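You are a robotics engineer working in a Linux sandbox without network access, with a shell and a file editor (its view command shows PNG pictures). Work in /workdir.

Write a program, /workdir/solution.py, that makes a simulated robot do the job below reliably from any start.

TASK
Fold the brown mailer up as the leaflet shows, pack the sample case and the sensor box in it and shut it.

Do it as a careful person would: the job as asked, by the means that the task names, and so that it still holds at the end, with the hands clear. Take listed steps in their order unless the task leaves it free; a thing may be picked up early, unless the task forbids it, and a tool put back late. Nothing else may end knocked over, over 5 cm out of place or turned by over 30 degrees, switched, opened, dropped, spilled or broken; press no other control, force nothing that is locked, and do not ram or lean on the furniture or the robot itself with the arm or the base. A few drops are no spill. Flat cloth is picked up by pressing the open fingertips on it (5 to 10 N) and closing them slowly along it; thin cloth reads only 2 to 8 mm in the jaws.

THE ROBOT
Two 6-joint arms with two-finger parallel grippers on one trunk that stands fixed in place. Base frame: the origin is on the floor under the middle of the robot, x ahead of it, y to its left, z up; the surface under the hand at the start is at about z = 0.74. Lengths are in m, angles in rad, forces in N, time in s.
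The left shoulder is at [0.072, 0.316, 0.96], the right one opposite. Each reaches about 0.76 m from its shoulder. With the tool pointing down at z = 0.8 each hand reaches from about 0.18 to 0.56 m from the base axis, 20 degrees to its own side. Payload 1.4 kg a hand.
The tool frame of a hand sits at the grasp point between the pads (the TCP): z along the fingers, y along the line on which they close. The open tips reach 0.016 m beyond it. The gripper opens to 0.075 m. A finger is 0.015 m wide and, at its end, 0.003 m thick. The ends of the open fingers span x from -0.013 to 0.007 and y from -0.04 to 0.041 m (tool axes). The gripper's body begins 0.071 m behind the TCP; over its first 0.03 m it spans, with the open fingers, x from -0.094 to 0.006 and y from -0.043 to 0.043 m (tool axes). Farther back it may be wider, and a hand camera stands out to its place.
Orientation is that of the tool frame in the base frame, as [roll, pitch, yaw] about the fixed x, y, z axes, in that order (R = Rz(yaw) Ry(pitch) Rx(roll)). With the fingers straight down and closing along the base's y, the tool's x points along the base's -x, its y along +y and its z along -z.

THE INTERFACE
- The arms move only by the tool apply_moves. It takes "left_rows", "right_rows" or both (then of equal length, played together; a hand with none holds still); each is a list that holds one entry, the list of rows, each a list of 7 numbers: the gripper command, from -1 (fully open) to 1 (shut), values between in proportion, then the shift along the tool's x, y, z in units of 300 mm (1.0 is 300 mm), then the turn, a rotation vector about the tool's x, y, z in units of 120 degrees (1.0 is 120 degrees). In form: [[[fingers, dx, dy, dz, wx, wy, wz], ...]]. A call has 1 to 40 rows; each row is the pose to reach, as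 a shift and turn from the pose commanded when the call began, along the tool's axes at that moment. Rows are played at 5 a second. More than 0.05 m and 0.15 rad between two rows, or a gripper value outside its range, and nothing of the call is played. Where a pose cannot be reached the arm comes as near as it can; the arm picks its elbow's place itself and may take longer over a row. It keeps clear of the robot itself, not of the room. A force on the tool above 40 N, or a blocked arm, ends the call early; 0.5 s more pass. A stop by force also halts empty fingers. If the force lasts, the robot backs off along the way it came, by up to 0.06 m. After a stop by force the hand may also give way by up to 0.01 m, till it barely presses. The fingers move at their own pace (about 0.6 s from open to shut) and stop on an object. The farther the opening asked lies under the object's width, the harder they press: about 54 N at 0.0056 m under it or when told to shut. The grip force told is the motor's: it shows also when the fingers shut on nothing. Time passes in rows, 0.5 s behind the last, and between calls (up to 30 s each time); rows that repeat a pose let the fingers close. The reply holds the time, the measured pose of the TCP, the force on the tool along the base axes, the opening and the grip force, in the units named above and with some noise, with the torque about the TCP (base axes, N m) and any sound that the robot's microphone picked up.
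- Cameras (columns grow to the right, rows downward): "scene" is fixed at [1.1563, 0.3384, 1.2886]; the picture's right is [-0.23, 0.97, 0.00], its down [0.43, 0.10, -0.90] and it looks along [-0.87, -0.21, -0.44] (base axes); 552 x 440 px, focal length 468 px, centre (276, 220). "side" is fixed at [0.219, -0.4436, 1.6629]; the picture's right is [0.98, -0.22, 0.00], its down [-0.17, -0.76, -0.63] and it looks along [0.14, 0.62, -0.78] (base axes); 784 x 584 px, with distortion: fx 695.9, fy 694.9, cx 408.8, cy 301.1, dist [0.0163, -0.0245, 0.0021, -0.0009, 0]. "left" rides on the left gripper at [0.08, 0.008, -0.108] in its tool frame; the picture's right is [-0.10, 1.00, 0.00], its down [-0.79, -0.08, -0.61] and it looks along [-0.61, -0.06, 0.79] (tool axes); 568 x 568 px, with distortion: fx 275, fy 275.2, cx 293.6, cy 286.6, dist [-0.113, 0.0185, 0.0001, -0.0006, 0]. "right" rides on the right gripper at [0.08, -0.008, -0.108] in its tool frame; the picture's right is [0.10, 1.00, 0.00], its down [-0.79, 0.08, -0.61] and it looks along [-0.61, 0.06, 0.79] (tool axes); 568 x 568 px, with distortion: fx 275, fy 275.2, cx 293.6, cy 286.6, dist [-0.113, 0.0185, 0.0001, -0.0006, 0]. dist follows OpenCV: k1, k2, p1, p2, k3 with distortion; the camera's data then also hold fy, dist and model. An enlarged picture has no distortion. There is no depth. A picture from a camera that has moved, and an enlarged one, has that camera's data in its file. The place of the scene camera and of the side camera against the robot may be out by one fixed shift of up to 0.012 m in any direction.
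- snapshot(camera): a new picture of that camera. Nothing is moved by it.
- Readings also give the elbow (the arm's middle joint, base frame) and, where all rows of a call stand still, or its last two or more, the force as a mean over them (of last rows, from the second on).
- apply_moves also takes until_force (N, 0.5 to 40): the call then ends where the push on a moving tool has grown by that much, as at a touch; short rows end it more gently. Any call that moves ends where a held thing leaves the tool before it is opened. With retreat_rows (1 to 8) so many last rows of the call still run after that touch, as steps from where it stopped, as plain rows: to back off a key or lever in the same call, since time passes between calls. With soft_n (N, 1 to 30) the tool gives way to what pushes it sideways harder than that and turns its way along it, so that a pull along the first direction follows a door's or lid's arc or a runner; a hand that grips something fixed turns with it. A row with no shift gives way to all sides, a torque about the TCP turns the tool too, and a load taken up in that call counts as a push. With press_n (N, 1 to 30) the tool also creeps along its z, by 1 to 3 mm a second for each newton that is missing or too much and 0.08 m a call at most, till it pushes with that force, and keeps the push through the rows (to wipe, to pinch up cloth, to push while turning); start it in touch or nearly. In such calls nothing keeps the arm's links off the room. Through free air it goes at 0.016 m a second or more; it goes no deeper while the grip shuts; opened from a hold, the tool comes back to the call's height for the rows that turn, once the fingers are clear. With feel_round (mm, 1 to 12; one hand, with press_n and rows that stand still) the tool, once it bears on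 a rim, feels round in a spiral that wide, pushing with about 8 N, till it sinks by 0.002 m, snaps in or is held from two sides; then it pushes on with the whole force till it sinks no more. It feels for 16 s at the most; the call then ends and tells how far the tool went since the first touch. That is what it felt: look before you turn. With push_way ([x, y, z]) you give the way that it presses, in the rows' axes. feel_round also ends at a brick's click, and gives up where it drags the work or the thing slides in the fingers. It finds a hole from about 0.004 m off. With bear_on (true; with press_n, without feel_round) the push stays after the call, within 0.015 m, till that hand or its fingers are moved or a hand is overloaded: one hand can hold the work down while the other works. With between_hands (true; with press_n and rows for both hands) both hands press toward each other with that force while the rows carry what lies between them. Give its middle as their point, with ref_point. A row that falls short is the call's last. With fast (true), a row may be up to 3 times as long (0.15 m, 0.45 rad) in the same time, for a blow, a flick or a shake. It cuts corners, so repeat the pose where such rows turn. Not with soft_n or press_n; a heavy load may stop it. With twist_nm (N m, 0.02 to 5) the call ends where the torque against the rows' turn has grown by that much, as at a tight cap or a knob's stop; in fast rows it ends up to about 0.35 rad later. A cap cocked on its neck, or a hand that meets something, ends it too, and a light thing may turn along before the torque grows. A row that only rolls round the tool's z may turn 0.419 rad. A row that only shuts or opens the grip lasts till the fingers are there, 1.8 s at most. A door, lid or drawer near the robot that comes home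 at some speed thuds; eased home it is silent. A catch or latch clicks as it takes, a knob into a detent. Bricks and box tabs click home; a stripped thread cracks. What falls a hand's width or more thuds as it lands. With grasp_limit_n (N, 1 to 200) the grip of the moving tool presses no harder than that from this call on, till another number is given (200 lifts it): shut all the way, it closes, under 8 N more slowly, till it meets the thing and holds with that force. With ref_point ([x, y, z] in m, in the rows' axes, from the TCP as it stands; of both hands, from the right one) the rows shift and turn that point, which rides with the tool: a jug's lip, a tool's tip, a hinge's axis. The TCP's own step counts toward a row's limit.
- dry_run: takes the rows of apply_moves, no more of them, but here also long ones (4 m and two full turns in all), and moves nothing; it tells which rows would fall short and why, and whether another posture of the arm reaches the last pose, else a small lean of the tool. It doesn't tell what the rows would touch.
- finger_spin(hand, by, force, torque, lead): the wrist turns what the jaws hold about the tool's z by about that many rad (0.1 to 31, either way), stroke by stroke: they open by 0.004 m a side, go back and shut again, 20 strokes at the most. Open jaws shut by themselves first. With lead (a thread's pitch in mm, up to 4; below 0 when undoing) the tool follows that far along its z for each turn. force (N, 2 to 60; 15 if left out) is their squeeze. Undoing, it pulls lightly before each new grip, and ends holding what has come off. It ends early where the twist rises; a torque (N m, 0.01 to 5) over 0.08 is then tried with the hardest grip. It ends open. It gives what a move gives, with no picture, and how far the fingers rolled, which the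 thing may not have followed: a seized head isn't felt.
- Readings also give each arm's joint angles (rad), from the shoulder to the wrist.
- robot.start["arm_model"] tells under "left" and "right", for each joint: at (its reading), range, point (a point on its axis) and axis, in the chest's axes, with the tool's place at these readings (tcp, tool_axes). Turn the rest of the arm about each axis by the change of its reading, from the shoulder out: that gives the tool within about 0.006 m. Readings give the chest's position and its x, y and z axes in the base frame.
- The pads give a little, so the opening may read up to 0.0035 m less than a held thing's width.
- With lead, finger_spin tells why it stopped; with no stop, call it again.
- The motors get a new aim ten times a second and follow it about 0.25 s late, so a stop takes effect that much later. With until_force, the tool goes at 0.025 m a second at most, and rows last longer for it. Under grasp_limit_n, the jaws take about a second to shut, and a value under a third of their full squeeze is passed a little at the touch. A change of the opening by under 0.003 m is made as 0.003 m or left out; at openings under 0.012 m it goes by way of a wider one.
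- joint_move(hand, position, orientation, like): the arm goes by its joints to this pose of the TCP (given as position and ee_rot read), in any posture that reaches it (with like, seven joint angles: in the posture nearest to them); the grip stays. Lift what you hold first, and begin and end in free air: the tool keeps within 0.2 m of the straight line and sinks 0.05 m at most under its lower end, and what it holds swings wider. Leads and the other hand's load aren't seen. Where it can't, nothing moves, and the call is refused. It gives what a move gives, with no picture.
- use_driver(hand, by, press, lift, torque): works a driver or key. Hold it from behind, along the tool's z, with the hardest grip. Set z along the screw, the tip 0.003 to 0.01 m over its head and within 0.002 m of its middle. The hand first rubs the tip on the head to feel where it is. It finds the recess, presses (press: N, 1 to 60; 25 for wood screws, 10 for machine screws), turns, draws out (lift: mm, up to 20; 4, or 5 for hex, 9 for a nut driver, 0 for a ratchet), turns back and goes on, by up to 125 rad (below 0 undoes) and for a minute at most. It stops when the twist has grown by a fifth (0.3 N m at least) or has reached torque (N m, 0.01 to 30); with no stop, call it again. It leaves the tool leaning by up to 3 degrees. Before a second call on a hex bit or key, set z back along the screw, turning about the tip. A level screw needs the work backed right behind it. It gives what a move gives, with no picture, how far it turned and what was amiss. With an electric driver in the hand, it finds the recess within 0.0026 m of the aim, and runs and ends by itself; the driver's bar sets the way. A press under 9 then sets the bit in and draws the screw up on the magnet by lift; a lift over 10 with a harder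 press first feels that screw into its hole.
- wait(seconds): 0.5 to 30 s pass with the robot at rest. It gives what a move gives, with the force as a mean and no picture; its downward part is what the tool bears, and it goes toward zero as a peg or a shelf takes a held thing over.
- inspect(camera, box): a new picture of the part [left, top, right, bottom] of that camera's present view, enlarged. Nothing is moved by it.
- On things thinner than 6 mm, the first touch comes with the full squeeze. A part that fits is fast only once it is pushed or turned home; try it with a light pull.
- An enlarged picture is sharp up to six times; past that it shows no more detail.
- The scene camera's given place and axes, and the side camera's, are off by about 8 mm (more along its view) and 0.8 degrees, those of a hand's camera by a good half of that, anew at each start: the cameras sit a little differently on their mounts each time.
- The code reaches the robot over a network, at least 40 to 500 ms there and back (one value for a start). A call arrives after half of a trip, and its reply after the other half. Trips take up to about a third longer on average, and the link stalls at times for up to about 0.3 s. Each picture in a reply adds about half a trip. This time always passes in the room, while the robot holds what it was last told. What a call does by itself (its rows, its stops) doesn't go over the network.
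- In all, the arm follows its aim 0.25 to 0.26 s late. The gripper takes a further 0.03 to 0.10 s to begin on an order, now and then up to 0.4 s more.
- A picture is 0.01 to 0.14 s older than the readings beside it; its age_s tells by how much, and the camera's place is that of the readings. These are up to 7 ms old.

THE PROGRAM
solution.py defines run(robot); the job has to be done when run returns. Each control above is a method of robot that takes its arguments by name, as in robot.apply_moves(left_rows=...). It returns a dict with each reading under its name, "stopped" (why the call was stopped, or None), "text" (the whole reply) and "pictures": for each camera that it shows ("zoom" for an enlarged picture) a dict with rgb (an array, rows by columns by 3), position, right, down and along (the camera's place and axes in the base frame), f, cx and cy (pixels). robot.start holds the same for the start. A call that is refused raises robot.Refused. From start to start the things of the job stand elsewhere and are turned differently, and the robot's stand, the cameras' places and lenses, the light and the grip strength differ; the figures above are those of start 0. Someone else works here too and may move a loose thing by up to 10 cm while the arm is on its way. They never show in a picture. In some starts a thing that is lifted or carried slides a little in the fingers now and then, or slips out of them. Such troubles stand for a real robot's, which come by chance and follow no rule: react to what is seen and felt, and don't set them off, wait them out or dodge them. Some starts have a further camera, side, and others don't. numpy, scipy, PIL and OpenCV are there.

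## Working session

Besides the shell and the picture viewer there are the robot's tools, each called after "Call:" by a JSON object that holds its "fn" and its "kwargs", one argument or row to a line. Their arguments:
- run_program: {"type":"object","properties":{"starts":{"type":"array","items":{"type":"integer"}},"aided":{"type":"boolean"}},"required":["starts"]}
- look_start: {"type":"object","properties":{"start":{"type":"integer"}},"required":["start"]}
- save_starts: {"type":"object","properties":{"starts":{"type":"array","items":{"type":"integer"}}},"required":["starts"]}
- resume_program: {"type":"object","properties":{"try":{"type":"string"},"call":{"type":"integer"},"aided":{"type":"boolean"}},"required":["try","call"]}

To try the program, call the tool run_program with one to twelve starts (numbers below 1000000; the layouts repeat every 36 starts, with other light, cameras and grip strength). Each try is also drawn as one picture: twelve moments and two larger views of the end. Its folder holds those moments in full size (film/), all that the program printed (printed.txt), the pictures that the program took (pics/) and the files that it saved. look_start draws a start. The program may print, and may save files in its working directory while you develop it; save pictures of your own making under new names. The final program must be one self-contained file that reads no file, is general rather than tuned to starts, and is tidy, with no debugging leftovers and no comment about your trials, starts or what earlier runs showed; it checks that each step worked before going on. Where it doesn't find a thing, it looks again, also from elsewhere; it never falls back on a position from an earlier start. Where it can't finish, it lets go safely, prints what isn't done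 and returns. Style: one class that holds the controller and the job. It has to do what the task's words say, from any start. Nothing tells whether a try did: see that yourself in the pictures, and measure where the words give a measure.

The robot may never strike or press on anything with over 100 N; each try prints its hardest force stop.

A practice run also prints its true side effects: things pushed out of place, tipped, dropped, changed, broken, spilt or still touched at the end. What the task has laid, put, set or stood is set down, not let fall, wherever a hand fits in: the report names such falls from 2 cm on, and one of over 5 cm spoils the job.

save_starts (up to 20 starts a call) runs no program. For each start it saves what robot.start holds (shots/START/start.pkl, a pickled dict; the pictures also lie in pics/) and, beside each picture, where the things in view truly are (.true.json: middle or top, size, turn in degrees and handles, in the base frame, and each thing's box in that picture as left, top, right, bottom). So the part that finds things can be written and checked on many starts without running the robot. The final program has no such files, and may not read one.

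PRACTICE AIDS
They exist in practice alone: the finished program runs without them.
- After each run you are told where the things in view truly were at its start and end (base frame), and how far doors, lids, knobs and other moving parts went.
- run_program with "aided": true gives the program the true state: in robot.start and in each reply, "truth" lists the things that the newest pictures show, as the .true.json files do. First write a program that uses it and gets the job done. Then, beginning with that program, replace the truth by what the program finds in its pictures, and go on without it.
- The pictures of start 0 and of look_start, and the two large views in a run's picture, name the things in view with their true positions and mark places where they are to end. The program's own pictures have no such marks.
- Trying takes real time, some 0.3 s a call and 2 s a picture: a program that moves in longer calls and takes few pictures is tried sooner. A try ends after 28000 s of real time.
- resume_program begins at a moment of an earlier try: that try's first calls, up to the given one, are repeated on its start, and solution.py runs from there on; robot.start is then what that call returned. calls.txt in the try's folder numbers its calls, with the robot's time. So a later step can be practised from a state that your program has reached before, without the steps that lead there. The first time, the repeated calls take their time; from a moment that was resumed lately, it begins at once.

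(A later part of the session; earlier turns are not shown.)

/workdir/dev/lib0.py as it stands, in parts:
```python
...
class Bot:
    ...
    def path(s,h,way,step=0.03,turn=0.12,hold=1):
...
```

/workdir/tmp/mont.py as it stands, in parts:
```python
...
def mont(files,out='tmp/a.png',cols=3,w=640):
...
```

```bash
cd /workdir; cat dev/st.py
```

```text
FAKE=False
NAT=[0,-1,0]
def hold(b,s,xy,x=NAT,F=20,ox=0,oy=0,z=120):
    h=HAND[s]; R=lean(x,ox,oy); xy=list(xy)
    b.go(h,[b.P(xy+[z],R,0),b.P(xy+[20],R,0)],F=[0,0,0],step=0.03); b.go(h,[b.P(xy+[4],R,0)],step=0.006,hold=0)
    b.go(h,[(None,)],F=[0,0,-F],hold=3)
def free(b,s,z=110):
    h=HAND[s]; b.go(h,[(None,)],F=[0,0,0],hold=3); b.go(h,[b.rel(h,[0,0,z])],step=0.03)
def park(b,s): b.go(HAND[s],[(np.array([0.33,-0.33*s,0.92]),b.Rb@lean(NAT))],step=0.04)
def item(b,h,p,yaw,q,yaw2):
    def W(p,yaw,z,gap):
        x=Rz(np.radians(yaw))@[1,0,0]; x=x*np.sign(x@([0.06,0.3*SIDE[h],0]-np.r_[p,0])); R=frame(-UP,x); return (np.r_[p,0.74+z/1e3]-0.016*R[:,2],R,1-2*gap/75)
    b.go(h,[W(p,yaw,100,75),W(p,yaw,30,75)],step=0.04); b.go(h,[W(p,yaw,6,75)],step=0.008); b.go(h,[W(p,yaw,6,0)],hold=6,kw=dict(grasp_limit_n=12)); b.rep(h,'grasp')
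    b.go(h,[W(p,yaw,60,0),W(q,yaw2,60,0),W(q,yaw2,20,0)],step=0.02); b.go(h,[W(q,yaw2,5,0)],step=0.005); b.go(h,[W(q,yaw2,5,75)],hold=3,kw=dict(grasp_limit_n=200)); b.go(h,[W(q,yaw2,150,75)],step=0.04)
def clear(b): item(b,'right',[0.458,-0.275],-55,[0.36,-0.44],0); item(b,'left',[0.484,0.337],-36,[0.40,0.45],0)
def drag(b,X=0.39,Y=0.0):
    R={h:lean(NAT,-8*SIDE[h],-12) for h in SIDE}; pts={'left':[-78,0],'right':[78,0]}
    b.mv(**{h:[b.P(p+[120],R[h],0),b.P(p+[20],R[h],0)] for h,p in pts.items()},step=0.03)
    b.mv(**{h:[b.P(p+[4],R[h],0)] for h,p in pts.items()},step=0.006)
    b.mv(**{h:[(None,)] for h in pts},F={h:[0,0,-3] for h in pts},hold=3); b.see()
    for i in range(3):
        D=Rz(-np.pi/2)@b.Rb.T; c=np.array([X,Y,0.74])
        b.mv(**{h:[(c+D@(b.des[h][0]-b.cb),D@b.des[h][1])] for h in pts},step=0.008); b.rep()
        if FAKE: b.cb=c; b.Rb=Rz(-np.pi/2)
    b.mv(**{h:[b.rel(h,[0,0,100])] for h in pts},F={h:[0,0,0] for h in pts}); b.see()
def arcpose(b,O,u,x,gap,side=0):
    O=np.array(O,float); u=np.array(u,float); sy=np.sign(frame(-UP,x)[:,1]@u)
    def P(a,r,t,dz=0,gap=gap):
        a,t=np.radians([a,t]); return b.P(O+r*(np.cos(a)*u+np.sin(a)*UP)+dz*UP,frame(-np.cos(t)*UP-np.sin(t)*u-side*np.array(x),x),gap,(0,sy*gap/2,16))
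    return P
def pry(b,s,O,u,x,r,A=35,f=6,t=5):
    h=HAND[s]; P=arcpose(b,O,u,x,75); u=np.array(u,float)
    b.go(h,[P(0,r+12,t,100),P(0,r+12,t,15)],step=0.03); b.go(h,[P(0,r+9,t,-1),P(0,r,t,-1)],step=0.003,hold=0)
    b.go(h,[(None,)],F=-f*u-2*UP,hold=3); b.snap(h); a=np.radians(A)
    b.go(h,[P(a,r,t) for a in np.linspace(0,A,4)[1:]],step=0.008,F=-f*(np.cos(a/2)*u+np.sin(a/2)*UP)); b.rep(h,'pried')
    b.go(h,[P(A,r+25,t)],F=[0,0,0]); b.rep(h,'rel'); return P
def sweep(b,s,P,r0,r,A):
    h=HAND[s]; b.go(h,[P(15,r0+25,25),P(0,r0+15,25,6)]+[P(a,r,25,3) for a in range(0,A+1,15)],step=0.008); b.rep(h,'swept')
    b.go(h,[P(a,r,25,3) for a in range(A,59,-15)]+[P(50,r0+15,25),P(55,r0+35,15,10)],step=0.015); b.rep(h,'rel')
def ear(b,s,t):
    P=pry(b,s,[105*s,92*t,0],[s,0,0],NAT,62); sweep(b,s,P,62,48,135)
    if FAKE: b.ang[LET[s]+('be' if t>0 else 'fe')]=65
def ears(b,s):
    park(b,s); hold(b,-s,[-45*s,20],NAT,28,ox=-20*s); ear(b,s,1); ear(b,s,-1); free(b,-s); park(b,s)
def earpose(b,s,t,l0,d=35,r=35,e=90):
    w='bw' if t>0 else 'fw'; n=LET[s]+w[0]+'e'; a0=b.ang.get(w,0)
    def P(a,gap,up=0,dz=0):
        R=lean(NAT,0,l0-t*(a-a0)); return b.P(on(n,{w:a,n:e},[s*(105+d),t*(66.5+r),1.5])-R[:,2]*up+dz*UP,R,gap)
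    return P
def flappose(b,s,y=0,depth=32):
    n=LET[s]
    def P(o,k,gap,up=0):
        R0,t=place(n+'iw',{n+'ow':o,n+'wt':k,n+'iw':k}); R=frame(R0@[-s,0.3*o/110,0],NAT); return b.P(R0@[s*(242-depth+up),y,1.5]+t,R,gap)
    return P
def flap(b,s,A=112):
    h,g=HAND[s],HAND[-s]; E=earpose(b,s,-1,0,e=80); P=flappose(b,s); c=(b.cb,b.Rb); park(b,s)
    b.go(g,[E(0,60,90),E(0,60)],step=0.025); b.go(g,[E(0,0)],hold=4); b.rep(g,'pinch')
    p=P(15,15,75); out=lambda d,z:(p[0]+b.Rb@[s*d/1e3,0,z/1e3],p[1],p[2])
    b.go(h,[out(45,60),out(45,0)],step=0.03); b.go(g,[E(0,0,0,28)],step=0.006); b.go(h,[p],step=0.008); b.snap(h); b.rep(h,'in'); b.cb,b.Rb=c
    b.go(h,[P(15,15,0)],hold=4); b.rep(h,'pinch'); b.cb,b.Rb=c
    b.go(g,[E(0,0,0,3)],step=0.006); b.go(g,[E(0,60,0,3)],hold=3); b.go(g,[E(0,60,80)],step=0.025); b.rep(h,'alone')
    hold(b,-s,[-45*s,0],NAT,20,ox=-27*s,z=110); b.see([100*s,0,30]); P=flappose(b,s)
    b.go(h,[P(45,2,0)],step=0.008); b.rep(h); b.go(h,[P(o,2,0) for o in np.linspace(45,A,6)],step=0.012); b.rep(h,'top')
    b.go(h,[P(o,2,0) for o in np.linspace(A,60,5)],step=0.015); b.go(h,[P(60,2,50)],hold=3); b.go(h,[P(60,2,50,55)],step=0.02); b.see([100*s,0,30]); free(b,-s)
    if FAKE: b.ang[LET[s]+'ow']=55
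def ep(b,s,t,a0,l0,d=38,r=35):
    w='bw' if t>0 else 'fw'; n=LET[s]+w[0]+'e'
    R0,_=place(n,{w:a0,n:90}); T=R0.T@lean(NAT,0,l0)
    def P(a,e,gap=0,up=0):
        R,tt=place(n,{w:a,n:e}); return b.P(R@[s*(105+d),t*(66.5+r),1.5]+tt-(R@T)[:,2]*up,R@T,gap)
    return P,w,n
def crank(b,s,t,l0,A,e0=80,e1=90,keep=False,F=5,**k):
    h=HAND[s]; w='bw' if t>0 else 'fw'; a0=b.ang.get(w,0); P,w,n=ep(b,s,t,a0,l0,**k); p=P(a0,e0,50,25)
    b.go(h,[over(b,h,p,0.08),over(b,h,p,0.03),p],step=0.025); b.go(h,[P(a0,e0,50)],step=0.012); b.go(h,[P(a0,e0)],hold=4); b.snap(h); b.rep(h,'pinch'); b.cb,b.Rb=c=b.cb,b.Rb
    path=[(a0+(A-a0)*k,e0+(e1-e0)*k) for k in np.linspace(0,1,9)[1:]]
    b.go(h,[P(*v) for v in path],step=0.006,F=[0,0,-F]); b.snap(h); b.rep(h,'top'); b.cb,b.Rb=c
    if FAKE: b.ang[w]=A if keep else 0.55*A-5
    if keep: return P
    a1=0.55*A-3; b.go(h,[P(a,e1) for a in np.linspace(A,a1,4)[1:]],step=0.01); b.go(h,[P(a1,e1,50)],hold=3,F=[0,0,0]); b.go(h,[P(a1,e1,50,45),over(b,h,P(a1,e1,50,45))],step=0.02); b.see(w=150)
def walls(b): park(b,-1); crank(b,1,-1,-8,42,90,90); crank(b,1,1,-1,63)
def frontup(b):
    h='right'; park(b,1); hold(b,-1,[-55,25],NAT,25,ox=-24); a0=b.ang['fw']
    P=arcpose(b,[72,-66.5,0],[0,-1,0],[1,0,0],75,0.27)
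    b.go(h,[P(0,72,10,110),P(0,72,25,20),P(0,70,25,6)],step=0.025); b.go(h,[P(0,55,25,6),P(10,50,25,4)],step=0.006); b.snap(h); b.rep(h,'in')
    b.go(h,[P(a,42,25,2) for a in range(25,66,10)],step=0.006,F=[0,2,1]); b.rep(h,'swept')
    def Q(a,gap,off=0,up=0):
        R,t=place('fw',{'fw':a}); return b.P(R@[72,-66.5-40-up,1.5+off]+t,frame(R@[-0.27,1,0],[1,0,0]),gap)
    b.go(h,[Q(65,g,g/2-1.5) for g in(60,45,30,15)]+[Q(65,0)],step=0.004,hold=3); b.rep(h,'pinch')
    b.go(h,[Q(a,0) for a in(75,85,93)],step=0.006,F=[0,0,-8]); b.rep(h,'up'); free(b,-1); b.see(w=150)
    if FAKE: b.ang.update(fw=92,lfe=88,rfe=88)
def dpose(b,roll,up=0,gap=72,tilt=30,yaw=0,dy=0,s=-1):
    R=rv([np.radians(roll),0,0])@Rz(np.radians(yaw))@lean([-s,0,0],s*tilt,0); sy=-np.sign(R[1,1])
    return b.P([s*107,-gap/2-2+dy,60+up],R,gap,(-28,sy*(gap/2+2),-11))
def reup(b):
    h='right'; p,R=b.des[h]; O=b.cb+b.Rb@[0,-0.0665,0]; D=rv(b.Rb@[-np.radians(4),0,0]); b.go(h,[(O+D@(p-O),D@R)],F=[0,0,-10],hold=3); b.cam(h); b.rep(h)
def dfirst(b):
    h='left'; b.go(h,[b.rel(h,[-60,0,30]),dpose(b,14,90),dpose(b,14,20)],step=0.025); b.fix(h,(1,1,0)); b.snap(h); b.rep(h,'over')
    b.go(h,[dpose(b,14,0)],step=0.004); b.go(h,[(None,)],F=[0,0,-12],hold=3); b.rep(h,'press')
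    h='right'; b.go(h,[b.rel(h,[0,0,0],50)],F=[0,0,0],hold=3); b.go(h,[b.rel(h,[25,0,70])],step=0.02); b.see([-60,0,40],110); b.cam('left')
def dsecond(b):
    P=crank(b,1,1,11,91,75,92,keep=True,d=30,r=43); h='left'; b.cam(h)
    b.go(h,[dpose(b,0)],turn=0.04,F=[0,0,-24],hold=3); b.snap(h); b.rep(h,'both')
    h='right'; b.go(h,[P(91,92,24)],hold=4,F=[0,0,0]); b.go(h,[b.rel(h,[0,-5,50]),b.P([125,-10,150],lean(NAT,10,-20),24)],step=0.015); b.cam(h); b.cam('left'); b.rep('left',str(b.ang))
def rollpose(b,s,y=-12,ly=0.36):
    n=LET[s]; sy=np.sign(frame(-UP,NAT)[0,1])*s
    def T(x,z,t,gap):
        t=np.radians(t); return b.P([s*x,y,z],frame([-s*np.sin(t),ly,-np.cos(t)],NAT),gap,(0,-sy*gap/2,16))
    def P(o,k,t,gap,rho=42,off=1):
        x,_,z=on(n+'iw',{n+'ow':o,n+'wt':k,n+'iw':k},[s*(180+rho),0,-off]); return T(s*x,z,t,gap)
    return T,P
def roll(b,s):
    h=HAND[s]; T,P=rollpose(b,s); o=b.ang[LET[s]+'ow']; b.check=[LET[s]+n for n in('iw','wt','ow','fe','be')]
    b.go(h,[T(215,190,20,45),T(225,90,42,45)],step=0.03); b.go(h,[P(o,7,42,45,off=8)],step=0.015)
    b.go(h,[P(65,10,32,45),P(80,14,24,45),P(91,20,18,45)],step=0.008); b.snap(h); b.rep(h,'upright')
    b.go(h,[P(91,k,15,48) for k in(28,36,45)],step=0.008,F=[-s,0,-2]); b.snap(h); b.rep(h,'level')
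    b.go(h,[T(66,52,10,46),T(68,34,5,44)],step=0.006,F=[0,0,-3]); b.snap(h); b.rep(h,'down')
    b.go(h,[T(112-g,34,0,g) for g in(38,32,26,20,16)],step=0.003,F=[0,0,-1]); b.snap(h); b.rep(h,'near'); b.check=()
def latch(b,s):
    h=HAND[s]; T,P=rollpose(b,s); A=lambda:' '.join(f'{b.ang[LET[s]+n]:.1f}' for n in('ow','wt','iw'))
    def look(t): b.snap(h); b.rep(h,t); b.say(A(),b.r[h+'_finger_force'])
    b.go(h,[T(101,27,0,14)],hold=2,step=0.004); b.go(h,[T(105,27,0,9.5)],hold=6); look('9.5')
    b.go(h,[T(105,27,0,0)],hold=5); look('0')
    b.go(h,[(None,)],hold=6,kw=dict(grasp_limit_n=5)); b.go(h,[(None,)],F=[0,0,-14],hold=6); look('push')
    b.go(h,[T(101,24,0,17)],hold=3,F=[0,0,0],kw=dict(grasp_limit_n=200)); look('test')
def unroll(b,s):
    h=HAND[s]; T,P=rollpose(b,s); b.go(h,[T(90,24,0,30)],hold=2); b.go(h,[T(90,100,0,30)]); b.cam(h)
def seat(b,s,F=22):
    h=HAND[s]; b.go(h,[dpose(b,0,60,s=s,gap=64),dpose(b,0,20,s=s,gap=64)],step=0.025); b.go(h,[dpose(b,0,6,s=s,gap=64)],step=0.005); b.go(h,[(None,)],F=[0,0,-F],hold=4); b.cam(h); b.rep(h,'seat')
def letgo(b,s):
    h=HAND[s]; b.go(h,[(None,)],F=[0,0,0],hold=3); b.go(h,[b.rel(h,[0,-10,50]),b.rel(h,[40*s,-20,100])]); b.cam(h)
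def over(b,h,p,dz=0.05):
    for a in range(0,60,4):
        u=unit((p[0]-[0.06,0.3*SIDE[h],0])*[1,1,0]); q=(p[0]+[0,0,dz]-u*a/1000,rv(np.radians(a)*np.cross(u,UP))@p[1],p[2])
        if margin(ik(h,*q[:2]))>0.1: return q
def carry(b,h,X,Y=0,yaw=-90,F=8):
    for i in range(2):
        D=Rz(np.radians(yaw))@b.Rb.T; c=np.array([X,Y,0.74])
        b.go(h,[(c+D@(b.des[h][0]-b.cb),D@b.des[h][1])],step=0.008,turn=0.04,F=[0,0,-2]); b.snap(h); b.rep(h,'carried')
        if FAKE: b.cb=c; b.Rb=Rz(np.radians(yaw))
    b.go(h,[(None,)],F=[0,0,-F],hold=2); b.rep(h)
def cinch(b):
    h='left'; b.go(h,[b.rel(h,[0,0,-1],g) for g in(48,48,44,44)],hold=2); b.cam(h); b.cam('right'); b.rep(h,str(b.ang))
def pinchpose(b,n,ang,p,beta,flip,gap=0,up=0):
    R,t=place(n,ang); c,s=np.cos(np.radians(beta)),np.sin(np.radians(beta)); z=R@[c,s,0]
    return b.P(R@[p[0],p[1],1.5]+t-up*z,frame(z,flip*R@[-s,c,0]),gap)
TRAY=dict(fw=90,bw=90,lfe=90,lbe=90,rfe=90,rbe=90,low=90,lwt=90,liw=90,row=90,rwt=90,riw=90)
def pack(b,s,p,yaw,w,front,th):
    h=HAND[s]
    def W(z,gap):
        x=Rz(np.radians(yaw))@[1,0,0]; x=x*np.sign(x@([0.06,0.3*SIDE[h],0]-np.r_[p,0])); R=frame(-UP,x); return (np.r_[p,0.74+z/1e3]-0.016*R[:,2],R,1-2*gap/75)
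    b.go(h,[W(100,75),W(30,75)],step=0.04); b.go(h,[W(6,75)],step=0.008); b.go(h,[W(6,0)],hold=6,kw=dict(grasp_limit_n=12)); b.rep(h,'grasp')
    R=lean([s,0,0],0,-th); sy=np.sign(R[1,1]); D=lambda z,gap,dy=0:b.P([8*s,front+dy,z],R,gap,(0,-sy*w/2,22))
    b.check=('base',); b.go(h,[W(130,0),D(125,0,-25),D(80,0,-5),D(25,0)],step=0.02); b.fix(h,(1,1,0)); b.go(h,[D(4,0)],step=0.004,F=[0,0,-1]); b.snap(h); b.rep(h,'down')
    b.go(h,[D(4,w+7)],hold=4,F=[0,0,0],kw=dict(grasp_limit_n=200)); b.go(h,[D(50,w+7,-8),D(110,w+7,-25)],step=0.01); b.cam(h); b.check=()
def nudge(b,s,y0,y1):
    h=HAND[s]; R=lean([s,0,0],0,-18); D=lambda y,z:b.P([8*s,y,z],R,0); b.check=('base',)
    b.go(h,[D(y0-10,90),D(y0+5,50),D(y0+12,11)],hold=2,step=0.012); b.go(h,[D(y1+7,11)],step=0.004); b.rep(h,'nudged'); b.go(h,[D(y1+12,40),D(y1-10,130)]); b.cam(h); b.check=()
def packall(b):
    letgo(b,1); letgo(b,-1); park(b,1); pack(b,-1,[0.397,0.453],1,56,-27,11); nudge(b,-1,29,2); park(b,-1); pack(b,1,[0.356,-0.441],1,45,16,20); park(b,1)
def flapcrease(b,A=80):
    h='right'; P=lambda f,gap=0,up=0:pinchpose(b,'flap',dict(TRAY,flap=f),(25,261+36),232,1,gap,up); b.check=('flap',)
    b.go(h,[P(0,50,60)],step=0.03); b.go(h,[P(0,50)],step=0.012); b.go(h,[P(0)],hold=4); b.snap(h); b.rep(h,'pinch')
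    b.go(h,[P(f) for f in np.linspace(0,A,9)[1:]],step=0.008); b.see([0,30,150]); b.rep(h,'top')
    b.go(h,[P(f) for f in np.linspace(A,42,4)[1:]],step=0.01); b.go(h,[P(42,50)],hold=3); b.go(h,[P(42,50,50)]); b.see([0,30,150]); b.check=()
    if FAKE: b.ang['flap']=40
def both(b,f,**k):
    ways={HAND[s]:f(s) for s in(1,-1)}
    if b.check:
        for h,way in ways.items():
            for w in b.path0(h,way):
                bad={n:round(d) for n,d in allgaps(b,h,w,b.ang).items() if d<2 and n not in b.check}
                if bad: b.say('TOUCH',h,b.n+1,bad); break
    b.mv(**ways,**k)
def wingcrease(b,A=105):
    P=lambda s,f,gap=0,up=0:pinchpose(b,LET[s]+'lw',dict(TRAY,rlw=f,llw=f),(s*130,131+80),270-s*70,s,gap,up); b.check=('rlw','llw')
    both(b,lambda s:[P(s,0,50,55)],step=0.03); both(b,lambda s:[P(s,0,50)],step=0.012); both(b,lambda s:[P(s,0)],hold=4); b.rep('left'); b.rep('right')
    c=b.cb,b.Rb=np.array([0.35,0,0.74]),Rz(-np.pi/2); both(b,lambda s:[P(s,0)],step=0.008,hold=2); b.see([0,30,120]); b.cb,b.Rb=c
    for s in(1,-1):
        h=HAND[s]; b.go(h,[P(s,f) for f in np.linspace(0,A,10)[1:]],step=0.008); b.see([0,30,120]); b.rep(h); b.cb,b.Rb=c; b.go(h,[P(s,f) for f in np.linspace(A,50,5)[1:]],step=0.012)
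    both(b,lambda s:[P(s,52,36)],hold=3); both(b,lambda s:[P(s,52,36,45)]); b.see([0,30,120]); b.check=()
    if FAKE: b.ang.update(rlw=53,llw=53)
def cornerpose(b,s,psi,phi,out=0,u=88,w=36,gap=44,gam=50):
    R,t=place('lid',dict(bw=90,lid=phi)); p,g=np.radians([psi,gam]); d=np.array([-0.89*s,0,0.46]); U=np.array([0,1.,0])
    T=frame(R@(np.cos(g)*d-np.sin(g)*U),R@(np.cos(g)*U+np.sin(g)*d)); sy=np.sign(T[:,1]@R[:,2])
    return b.P(R@([s*(97+w*np.cos(p)+1.5),131.4+u,1.5+w*np.sin(p)]-out*d)+t,T,gap,(6,sy*(gap/2+1),16))
def lower(b,A=62):
    b.check=('rlw','llw','lid'); c=b.cb,b.Rb
    def C(s,*a,**k): b.cb,b.Rb=c; return cornerpose(b,s,*a,**k)
    both(b,lambda s:[b.P([s*215,-20,190],lean(Rz(-s*0.9)@NAT,s*40,-10),44),C(s,50,0,40)],step=0.03); both(b,lambda s:[C(s,p,0,u=97) for p in(50,65,80,92,100)],step=0.006,F={'left':b.Rb@[2,0,0],'right':b.Rb@[-2,0,0]}); b.see([0,30,120]); b.rep('left'); b.rep('right')
    b.check=(); both(b,lambda s:[C(s,98,p,u=97-p/3) for p in(10,20,30)],step=0.006); b.see([0,30,120]); b.rep('left'); b.rep('right')
    both(b,lambda s:[C(s,94,p,u=88+(p-30)/4) for p in(40,50,A)],step=0.006); b.see([0,30,120]); b.rep('left'); b.rep('right')
    both(b,lambda s:[C(s,90,50,8,u=96),b.rel(HAND[s],[s*70,10,60])],F={h:[0,0,0] for h in SIDE}); b.see([0,30,120])
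    if FAKE: b.ang.update(rlw=90,llw=90,lid=40)
def tuckpose(b,al,phi,th,off=0,r=36,x=-25):
    return b.P(on('flap',dict(bw=90,lid=phi,flap=al),[x,261.3+r,-off-1.5]),lean([1,0,0],32,-th),0)
def tuck(b):
    h='left'; R=lean(NAT,-38,0); b.check=('table',); b.go(h,[b.P([-170,100,120],R,0),b.P([-110,92,60],R,0),b.P([-55,88,15],R,0)]); b.go(h,[b.P([-55,75,3],R,0)],step=0.004); b.go(h,[(None,)],F=[0,0,-8],hold=3); b.rep(h,'stop')
    h='right'; a0,p0=b.ang['flap'],b.ang['lid']; T=lambda *a,**k:tuckpose(b,*a,**k); b.check=('flap',)
    b.go(h,[T(a0,p0,10,50),T(a0,p0,10,12)]); b.check=()
    b.go(h,[T(a0+(114-a0)*k,p0+(54-p0)*min(1,2*k),10+25*k) for k in np.linspace(0,1,8)],step=0.006,F=[0,3,-1]); b.see([0,0,80]); b.rep(h,'bent')
    b.go(h,[T(114,p,35) for p in(60,66,71)],step=0.005); b.see([0,0,80]); b.rep(h,'in')
    R=lean([1,0,0],20,-10); b.go(h,[b.rel(h,[0,-22,8]),b.P([0,-70,135],R,0),b.P([0,-48,125],R,0)],F=[0,0,0]); b.see([0,0,80])
    b.go(h,[b.P([0,-45,105],R,0),b.P([0,-52,68],R,0)],step=0.006,F=[0,0,-4]); b.go(h,[(None,)],F=[0,0,-12],hold=4); b.rep(h,'pressed')
    free(b,1); free(b,-1); b.see([0,0,60]); b.cam('right')
def wingpose(b,s,f,l=0,gap=0,up=0,dn=37,u=84,w=47):
    return pinchpose(b,LET[s]+'lw',dict(TRAY,rlw=f,llw=f,lid=l),(s*(97+w),131.4+u),270-s*(90-dn-max(0,l-31)),s,gap,up)
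def wings(b,X=0.41,A=94,L=35):
    P=lambda *a:wingpose(b,*a); b.check=('rlw','llw')
    both(b,lambda s:[P(s,0,0,50,45)],step=0.03); both(b,lambda s:[P(s,0,0,50)],step=0.012); both(b,lambda s:[P(s,0)],hold=4); b.check=()
    c=b.cb,b.Rb=np.array([X,0,0.74]),Rz(-np.pi/2); both(b,lambda s:[P(s,f) for f in np.linspace(0,A,10)],step=0.008); b.see([0,30,120]); b.cb,b.Rb=c
    both(b,lambda s:[P(s,A,l) for l in np.linspace(0,L,6)[1:]],step=0.006,F={h:[0,0,-2] for h in SIDE}); b.see([0,30,120]); b.rep('left'); b.rep('right'); b.cb,b.Rb=c
    h='right'; b.go(h,[P(1,A-3,L,14)],hold=4,F=[0,0,0],kw=dict(grasp_limit_n=200)); b.go(h,[P(1,A-5,L-3,14,36)]); b.see([0,30,120])
    if FAKE: b.ang.update(lid=36,rlw=88,llw=95)
def takeover(b,L=62):
    h='right'; p0,a0=b.ang['lid'],b.ang['flap']; c=b.cb,b.Rb; T=lambda ph,off=0:tuckpose(b,a0+3,ph,5,off,r=17,x=-10); b.check=('flap',)
    b.go(h,[b.rel(h,[50,0,70],0),T(p0,45),T(p0,10)]); b.check=(); b.go(h,[T(p0+1)],step=0.004,F=[0,0,-4],hold=2); b.see([0,30,120]); b.rep(h,f'on {onflap(b).round()}'); b.cb,b.Rb=c
    b.go('left',[wingpose(b,-1,92,p0,16)],hold=4,F=[0,0,0],kw=dict(grasp_limit_n=200)); b.go('left',[wingpose(b,-1,90,p0-3,16,36)]); b.go('left',[b.rel('left',[-70,0,15])]); b.see([0,30,120]); b.cb,b.Rb=c
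    b.go(h,[T(p) for p in np.linspace(p0,L,6)[1:]],step=0.006,F=[0,0,-2]); b.see([0,30,120]); b.rep(h,f'on {onflap(b).round()}')
    b.go(h,[b.rel(h,[0,0,60])],F=[0,0,0]); b.cam(h)
    if FAKE: b.ang['lid']=36
def onflap(b,h='right'):
    p,R=b.true(h); Rf,t=place('flap',dict(bw=90,lid=b.ang['lid'],flap=b.ang['flap'])); return Rf.T@(b.Rb.T@(p+0.016*R[:,2]-b.cb)*1e3-t)-[0,261.3,0]
def bend(b,r=40,x=-56):
    h='left'; R=lean(NAT,-40,0); b.go(h,[b.P([-200,50,110],R,0),b.P([-140,105,60],R,0),b.P([-48,92,15],R,0)]); b.go(h,[b.P([-48,74,3],R,0)],step=0.004); b.go(h,[(None,)],F=[0,0,-14],hold=3)
    h='right'; a0,p0=b.ang['flap'],b.ang['lid']; T=lambda al,ph,th,off=0:tuckpose(b,al,ph,th,off,r,x)
    b.go(h,[T(a0,p0,15,40),T(a0,p0,15,6)],step=0.012)
    for al,ph,th,f in[(a0+22,p0+4,18,1.5),(95,p0+7,24,2.5),(120,p0+4,26,3)]:
        t=np.radians(ph+al-90); b.go(h,[T(al,ph,th)],step=0.004,F=[0,f*np.sin(t),-f*np.cos(t)],hold=2); b.cam(h); b.rep(h,f'{al} {ph} on {onflap(b).round()}')
    b.go(h,[T(95,p0+6,24),T(70,p0+4,20),T(66,p0,20,20)],F=[0,0,0],step=0.008)
    h='left'; b.go(h,[(None,)],F=[0,0,0],hold=2); b.go(h,[b.P([-60,95,25],R,0),b.P([-140,105,70],R,0)]); b.cam('right')
    if FAKE: b.ang['flap']=66
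def tuck(b,x=-5,u=65):
    a0,p0=b.ang['flap'],b.ang['lid']; c=b.cb,b.Rb; Rl=lean([-0.5,-0.87,0],-30,0); Lp=lambda ph,off=0,u=u:b.P(on('lid',dict(bw=90,lid=ph),[x-10,131.4+u,-off-3]),Rl,0); T=lambda al,ph,th,r=42,off=0:tuckpose(b,al,ph,th,off,r,x)
    b.go('right',[T(a0,p0,20,off=20),T(a0,p0,20,off=4)],step=0.012); b.go('left',[b.P([-110,95,150],Rl,0),Lp(p0,35),Lp(p0,4)]); b.cam('right'); b.rep('left'); b.rep('right',f'on {onflap(b).round()}')
    for al,ph,th,r,f,g in[(92,p0+6,24,40,1.5,1),(116,p0+12,30,40,3,3),(120,58,30,40,3.5,4),(118,66,30,36,3.5,4),(113,73,30,27,3.5,4)]:
        t=np.radians(ph+al-90); p=np.radians(ph); b.cb,b.Rb=c
        b.mv(left=[Lp(ph)],right=[T(al,ph,th,r)],step=0.004,hold=2,F=dict(right=b.Rb@[0,f*np.sin(t),-f*np.cos(t)],left=b.Rb@[0,-g*np.cos(p),-g*np.sin(p)]))
        b.cam('right'); b.rep('right',f'{al} {ph} on {onflap(b).round()} left {b.err("left").round()} {b.force("left").round(1)}')
    b.go('right',[b.rel('right',[0,-30,0]),b.rel('right',[60,-40,50])],F=[0,0,0],step=0.012); b.see([0,0,80])
    b.go('left',[Lp(82),Lp(90)],step=0.004,F=[0,0,-12],hold=3); b.see([0,0,80]); b.rep('left','pressed'); free(b,-1); b.see([0,0,60]); b.cam('right'); b.scene([0,0,40],80)
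def flapcrease(b,A=84,T=20,beta=240,x=45,back=0):
    h='right'; a0=b.ang.get('flap',0); c=b.cb,b.Rb
    def P(f,gap=0,up=0,dy=0):
        b.cb,b.Rb=c; p=pinchpose(b,'flap',dict(TRAY,flap=f),(x,261+38),beta,1,gap,up); return (p[0]+b.Rb@[0,dy/1e3,0],)+p[1:]
    b.check=('flap',); b.go(h,[P(a0,50,50)],step=0.03); b.go(h,[P(a0,50)],step=0.012); b.go(h,[P(a0)],hold=4); b.check=()
    b.go(h,[P(f,dy=back*(f-a0)/(A-a0)) for f in np.linspace(a0,A,9)[1:]],step=0.008,F=[0,0,-4]); b.see([0,30,150]); b.rep(h,'top')
    if T: b.n+=1; b.robot.wait(seconds=T); b.see([0,30,150])
    b.go(h,[P(f) for f in np.linspace(A,48,4)[1:]],step=0.01,F=[0,0,0]); b.go(h,[P(48,50)],hold=3); b.go(h,[P(48,50,50)]); b.see([0,30,150]); b.n+=1; b.robot.wait(seconds=10); b.see([0,30,150])
    if FAKE: b.ang['flap']=40
```

```bash
cd /workdir; cat dev/fake.py dev/flat0.py dev/util.py tmp/c6.py tmp/mont.py; ls runs | tr '\n' ' '; ls shots/0 shots/0/pics
```

```text
import sys,os,pickle
src=open('/workdir/solution.py').read(); exec(src); FAKE=True
class Fake:
    def __init__(s,n):
        s.start=pickle.load(open(f'/workdir/shots/{n}/start.pkl','rb'))
    def fake(s,b): s.pose=dict(b.cmd); s.r=dict(b.r); s.r['text']=''; s.r['truth']=[]; s.r['stopped']=None
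    def apply_moves(s,**k):
        for h in SIDE:
            if h+'_rows' in k:
                w=k[h+'_rows'][0][-1]; p,R=s.pose[h]; p=p+R@np.array(w[1:4])*0.3; R=R@rv(np.array(w[4:])*np.radians(120)); s.pose[h]=(p,R)
                s.r[h+'_position']=list(p); s.r[h+'_ee_rot']=list(Rot.from_matrix(R).as_euler('xyz')); s.r[h+'_joint angles']=list(np.insert(ik(h,p,R),2,0)); s.r[h+'_finger_gap']=0.0375*(1-w[0])
        return dict(s.r)
    def inspect(s,**k): return {'pictures':{'zoom':None}}
    def snapshot(s,camera): return {'pictures':{camera:None}}
    def wait(s,**k): return dict(s.r)
os.makedirs('/workdir/tmp/fake',exist_ok=True); os.chdir('/workdir/tmp/fake')
try: run(Fake(14))
finally:
    out=[]
    for l in open('log.txt'):
        if l.startswith(('LIMIT','CLEAR','TOUCH','==')) and not(out and l[:8]==out[-1][:8]=='LIMIT '+l[6:8]): out.append(l.replace('np.float64','').replace('np.int64',''))
    print(''.join(out)[:2500])
# flat outline, right half, mm
HALF=[(0,-119.5),(5,-121),(8.7,-124.8),(10,-130),(105,-130),(105,-127.5),(141.5,-126),(167,-112),(167,-73.5),(163,-69.5),None,
      (167,-67.3),(173.2,-67.3),None,(175,-63.3),(242,-60.3),(242,-48),None,(242,-21),(242,21),None,(242,48),(242,60.3),(175,63.3),None,
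      (163,69.5),(167,73.5),(167,112),(141.5,126),(107,127.5),None,(108,135),(117,139.5),(135,160),(152.5,188),(152.5,234.5),(99,253),None,(92.3,264),(92.3,299),(90.5,308),(86,314.5),(80,318),(72,319.5),(0,319.5)]
def outline(step=4.):
    P=[];T=[]
    for s in(1,-1):
        for a,b in zip(HALF[:-1],HALF[1:]):
            if a is None or b is None: continue
            a=np.array(a)*[s,1.];b=np.array(b)*[s,1.];L=np.linalg.norm(b-a); n=max(1,int(L/step)); t=(b-a)/L
            for k in range(n): P.append(a+(b-a)*(k+.5)/n); T.append([t[1]*s,-t[0]*s])
    P=np.array(P)/1000;T=np.array(T)
    return np.c_[P,np.full(len(P),0.003)],np.c_[T,np.zeros(len(P))]
def cproj(c,Rc,pc,P):
    q=(P-pc)@Rc; z=np.maximum(q[...,2],1e-3); x=q[...,0]/z; y=q[...,1]/z
    if 'dist' in c:
        k1,k2,p1,p2,k3=c['dist']; r2=np.minimum(x*x+y*y,4); s=1+r2*(k1+r2*(k2+r2*k3))
        x,y=x*s+2*p1*x*y+p2*(r2+2*x*x),y*s+p1*(r2+2*y*y)+2*p2*x*y
    return np.stack([c['f']*x+c['cx'],c.get('fy',c['f'])*y+c['cy']],-1)
def pnp(c,Rc,pc,mask):
    P,N=outline(); g=cv2.GaussianBlur(c['rgb'][...,0].astype('f4')*1.0-c['rgb'][...,2]*0.5,(0,0),0.7)
    for rad in (30,20,12,8,5,3,3,3):
        uv=cproj(c,Rc,pc,P); t=cproj(c,Rc,pc,P+1e-4*np.cross([0,0,1],N))-uv; t/=np.linalg.norm(t,axis=1)[:,None]+1e-12
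        n=np.c_[t[:,1],-t[:,0]]; n*=np.sign(((cproj(c,Rc,pc,P+1e-4*N)-uv)*n).sum(1))[:,None]
        s=np.arange(-rad-1,rad+1.1,0.5); X=(uv[:,None]+n[:,None]*s[None,:,None]).astype('f4')
        v=cv2.remap(g,X[...,0],X[...,1],cv2.INTER_LINEAR); m=cv2.remap(mask,X[...,0],X[...,1],cv2.INTER_NEAREST)
        d=(v[:,:-4]-v[:,4:])*(m[:,:-4]>0)*(m[:,4:]>0); k=np.clip(d.argmax(1),1,d.shape[1]-2); i=np.arange(len(k))
        a,b,cc=d[i,k-1],d[i,k],d[i,k+1]; off=s[k+2]+0.25*np.clip((a-cc)/(a-2*b+cc-1e-9),-1,1)
        ok=(b>15)&(a>0)&(cc>0)&(m[:,len(s)//2]>0)&((P-pc)@Rc[:,2]>0.02)
        tgt=(uv*n).sum(1)+off
        for it in range(4):
            f=lambda x:(cproj(c,rv(x[:3])@Rc,pc+x[3:],P[ok])*n[ok]).sum(1)-tgt[ok]
            r=f(np.zeros(6)); J=np.array([(f(np.eye(6)[j]*1e-5)-r)/1e-5 for j in range(6)]).T
            w=1/(1+(r/(rad/5))**2); H=J.T@(J*w[:,None])+np.diag([100]*3+[1e3]*3); x=-np.linalg.solve(H,J.T@(w*r)); Rc=rv(x[:3])@Rc; pc=pc+x[3:]
    return Rc,pc,ok,r,np.sqrt(np.diag(np.linalg.inv(H)))
import numpy as np, cv2, json, glob
from PIL import Image
def load(path):
    c=json.load(open(path[:-4]+'.json')); c={k:(np.array(v) if isinstance(v,list) else v) for k,v in c.items()}
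    c['rgb']=np.array(Image.open(path).convert('RGB')); return c
def proj(c,P):
    R=np.array([c['right'],c['down'],c['along']]); q=(np.asarray(P)-c['position'])@R.T
    x=q[...,0]/q[...,2]; y=q[...,1]/q[...,2]
    if 'dist' in c:
        k1,k2,p1,p2,k3=c['dist']; r2=x*x+y*y; s=1+r2*(k1+r2*(k2+r2*k3))
        x,y=x*s+2*p1*x*y+p2*(r2+2*x*x),y*s+p1*(r2+2*y*y)+2*p2*x*y
    return np.stack([c['f']*x+c['cx'],c.get('fy',c['f'])*y+c['cy']],-1)
import sys,pickle
for f in('lib0','kin0','lib1','flat0'): exec(open(f'dev/{f}.py').read())
from scipy.optimize import least_squares
D=pickle.load(open('tmp/cal.pkl','rb'))
def apex(c,uv):
    m=np.round(uv).astype(int); K=8; im=c['rgb'][m[1]-20:m[1]+30,m[0]-25:m[0]+25,0].astype('f4'); im=cv2.resize(im,None,fx=K,fy=K,interpolation=cv2.INTER_CUBIC)
    lo,hi=np.percentile(im,2),np.percentile(im,60); n,lab=cv2.connectedComponents((im<(lo+hi)/2).astype('u1')); k=np.bincount(lab[-1][lab[-1]>0]).argmax(); M=lab==k
    rows=np.where(M.sum(1)>3*K)[0]; top=rows[0]; rr=np.arange(top+2*K,top+14*K); rr=rr[rr<len(M)]; w=M[rr].sum(1); cx=(M[rr]*np.arange(M.shape[1])).sum(1)/w
    a=np.polyfit(rr-top,cx,1); b=np.polyfit(rr-top,w,1)
    return np.array([m[0]-25+(a[1]+.5)/K-.5,m[1]-20+top/K-.5]),b[1]/K,b[0],a[0]
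for n in(14,9,30):
  st,log=pickle.load(open(f'runs/005_start{n}/log.pkl','rb')); cal={}
  for h in SIDE:
    A=[]
    for l in log:
        if l[0]=='c' and l[1]==h:
            r,c=l[3],l[4]; p,R=fk(h,joints(r,h)); Rc=np.array([c['right'],c['down'],c['along']]).T; Rm=R.T@Rc; pm=R.T@(np.array(c['position'])-p)
            try: u,w,sl,tl=apex(c,cproj(c,Rm,pm,np.array([0.006,0,0.016]))); A.append(np.r_[u,w,sl,tl])
            except Exception: pass
    A=np.array(A); a=np.median(A,0); print(n,h,a,np.median(abs(A-a),0)[:2],pm)
    L=D[n,h]
    def res(x):
        r=[]
        for l in L:
            pt,Rt=fk(h,l['q']); Rm=Rt.T@l['Rc']; pm=Rt.T@(l['pc']-pt)
            p,R=true_fk(h,x,l['q'],np.tanh((l['q']-l['qc'])/0.004)); pc=p+R@(pm+x[28:31]); Rc=R@rv(x[31:34])@Rm; dR=l['R']@Rc.T
            r.append(np.r_[(l['p']+dR@(p-pc)-p)/0.0006,Rot.from_matrix(dR).as_rotvec()/0.002])
        return np.r_[np.ravel(r),(x-MEAN)/SIG,(cproj(c,rv(x[31:34])@Rm,pm+x[28:31],np.array([0.006,0,0.016]))-a[:2])/0.5]
    o=least_squares(res,MEAN,x_scale=SIG); cal[h]=o.x; print('  cost',round(o.cost),o.x[28:],np.sqrt(np.diag(np.linalg.inv(o.jac.T@o.jac)))[28:31])
  pickle.dump(cal,open(f'tmp/calb{n}.pkl','wb'))
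import sys
from PIL import Image, ImageDraw
import os
def mont(files,out='tmp/a.png',cols=3,w=640):
    ims=[Image.open(f).convert('RGB') for f in files]
    ims=[i.resize((w,int(w*i.size[1]/i.size[0])),Image.LANCZOS) for i in ims]
    h=max(i.size[1] for i in ims); rows=(len(ims)+cols-1)//cols
    W=Image.new('RGB',(cols*w,rows*h))
    for k,i in enumerate(ims):
        ImageDraw.Draw(i).text((4,4),os.path.basename(files[k]),fill=(255,0,0))
        W.paste(i,((k%cols)*w,(k//cols)*h))
    W.save(out)
if __name__=='__main__':
    mont(sys.argv[3:],cols=int(sys.argv[1]),w=int(sys.argv[2]))
003_start0 004_start9 005_start14 005_start30 005_start9 006_start9 007_start9 008_start9 009_start9 010_start9 011_start9 012_start9 013_start9 014_start9 015_start9 016_start9 017_start9 018_start14 019_start14 020_start14 021_start14 022_start14 023_start14 024_start14 025_start14 026_start14 027_start14 028_start14 029_start14 030_start14 031_start14 032_start14 033_start14 034_start14 035_start14 036_start14 037_start14 038_start14 039_start14 040_start14 041_start14 042_start14 043_start14 044_start14 045_start14 046_start14 047_start14 048_start14 049_start14 050_start14 051_start14 052_start14 053_start14 054_start14 055_start14 056_start14 057_start14 058_start14 059_start14 shots/0:
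pics
start.pkl

shots/0/pics:
000_left.json
000_left.png
000_left.true.json
000_right.json
000_right.png
000_right.true.json
000_scene.json
000_scene.png
000_scene.true.json
000_side.json
000_side.png
000_side.true.json
```

```bash
cd /workdir; python3 - <<'P'
import glob,os,sys
sys.path.insert(0,'tmp')
from mont import mont
fs=[f'shots/{n}/pics/000_scene.png' for n in range(0,36)]
mont(fs,'tmp/a.png',6,330)
print(sum(os.path.exists(f'shots/{n}/pics/000_side.png') for n in range(36)))
P
cat shots/3/pics/000_scene.true.json | head -c 2500; echo; cat shots/3/pics/000_left.json
```

```text
36
{"time_s": 0.0, "things": [{"name": "brown mailer", "centre": [0.397, 0.145, 0.741], "size": [0.216, 0.133, 0.003], "yaw": 21.0, "tilt": 0, "foot_top_z": [0.74, 0.743], "box": [240, 240, 346, 268]}, {"name": "sample case", "centre": [0.482, 0.516, 0.749], "size": [0.12, 0.056, 0.019], "yaw": 35.0, "tilt": 0, "foot_top_z": [0.74, 0.759], "box": [124, 310, 200, 343]}, {"name": "brown mailer inside", "top": [0.396, 0.148, 0.743], "size": [0.172, 0.106], "yaw": 21.0}, {"name": "sensor box", "centre": [0.437, -0.248, 0.75], "size": [0.1, 0.045, 0.02], "yaw": -94.0, "tilt": 0, "foot_top_z": [0.74, 0.76], "box": [326, 184, 348, 203]}, {"name": "brown mailer tuck flap", "centre": [0.292, 0.415, 0.741], "handles": [[0.284, 0.435, 0.741]], "moves": "turns", "axis": [0.93, 0.36, 0.0], "pivot": [0.302, 0.388, 0.741], "now": -0.0, "shut_open": [90.0, 0.0], "box": [236, 314, 346, 335]}, {"name": "brown mailer lid", "centre": [0.326, 0.328, 0.741], "moves": "turns", "axis": [0.93, 0.36, 0.0], "pivot": [0.349, 0.267, 0.741], "now": 0.0, "shut_open": [90.0, 0.0], "box": [235, 280, 348, 317]}, {"name": "brown mailer left lid wing", "centre": [0.212, 0.285, 0.741], "handles": [[0.185, 0.289, 0.741]], "moves":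 "turns", "axis": [-0.36, 0.93, 0.0], "pivot": [0.236, 0.291, 0.741], "now": 0.0, "shut_open": [90.0, 0.0], "box": [343, 282, 365, 315]}, {"name": "brown mailer right lid wing", "centre": [0.438, 0.373, 0.741], "handles": [[0.455, 0.395, 0.741]], "moves": "turns", "axis": [0.36, -0.93, 0.0], "pivot": [0.417, 0.361, 0.741], "now": 0.0, "shut_open": [90.0, 0.0], "box": [206, 281, 242, 313]}, {"name": "brown mailer back wall", "centre": [0.361, 0.237, 0.741], "moves": "turns", "axis": [0.93, 0.36, 0.0], "pivot": [0.373, 0.207, 0.741], "now": -0.0, "shut_open": [90.0, 0.0], "box": [238, 266, 347, 283]}, {"name": "brown mailer left back ear", "centre": [0.236, 0.187, 0.741], "handles": [[0.215, 0.174, 0.741]], "moves": "turns", "axis": [-0.36, 0.93, 0.0], "pivot": [0.263, 0.199, 0.741], "now": 0.0, "shut_open": [90.0, 0.0], "box": [345, 268, 374, 282]}, {"name": "brown mailer left front ear", "centre": [0.307, 0.004, 0.741], "handles": [[0.283, -0.001, 0.741]], "moves": "turns", "axis": [-0.36, 0.93, 0.0], "pivot": [0.336, 0.014, 0.741], "now": -0.0, "shut_open": [90.0, 0.0], "box": [339, 230, 368, 241]}]}
{"position": [0.1184, 0.5233, 1.1334], "right": [0.0902, 0.996, 0.0029], "down": [0.7899, -0.0733, 0.6089], "along": [0.6066, -0.0526, -0.7933], "f": 275.0, "cx": 293.6, "cy": 286.6, "fy": 275.2, "dist": [-0.113, 0.0185, 0.0001, -0.0006, 0], "model": "radial", "age_s": 0.096}
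```

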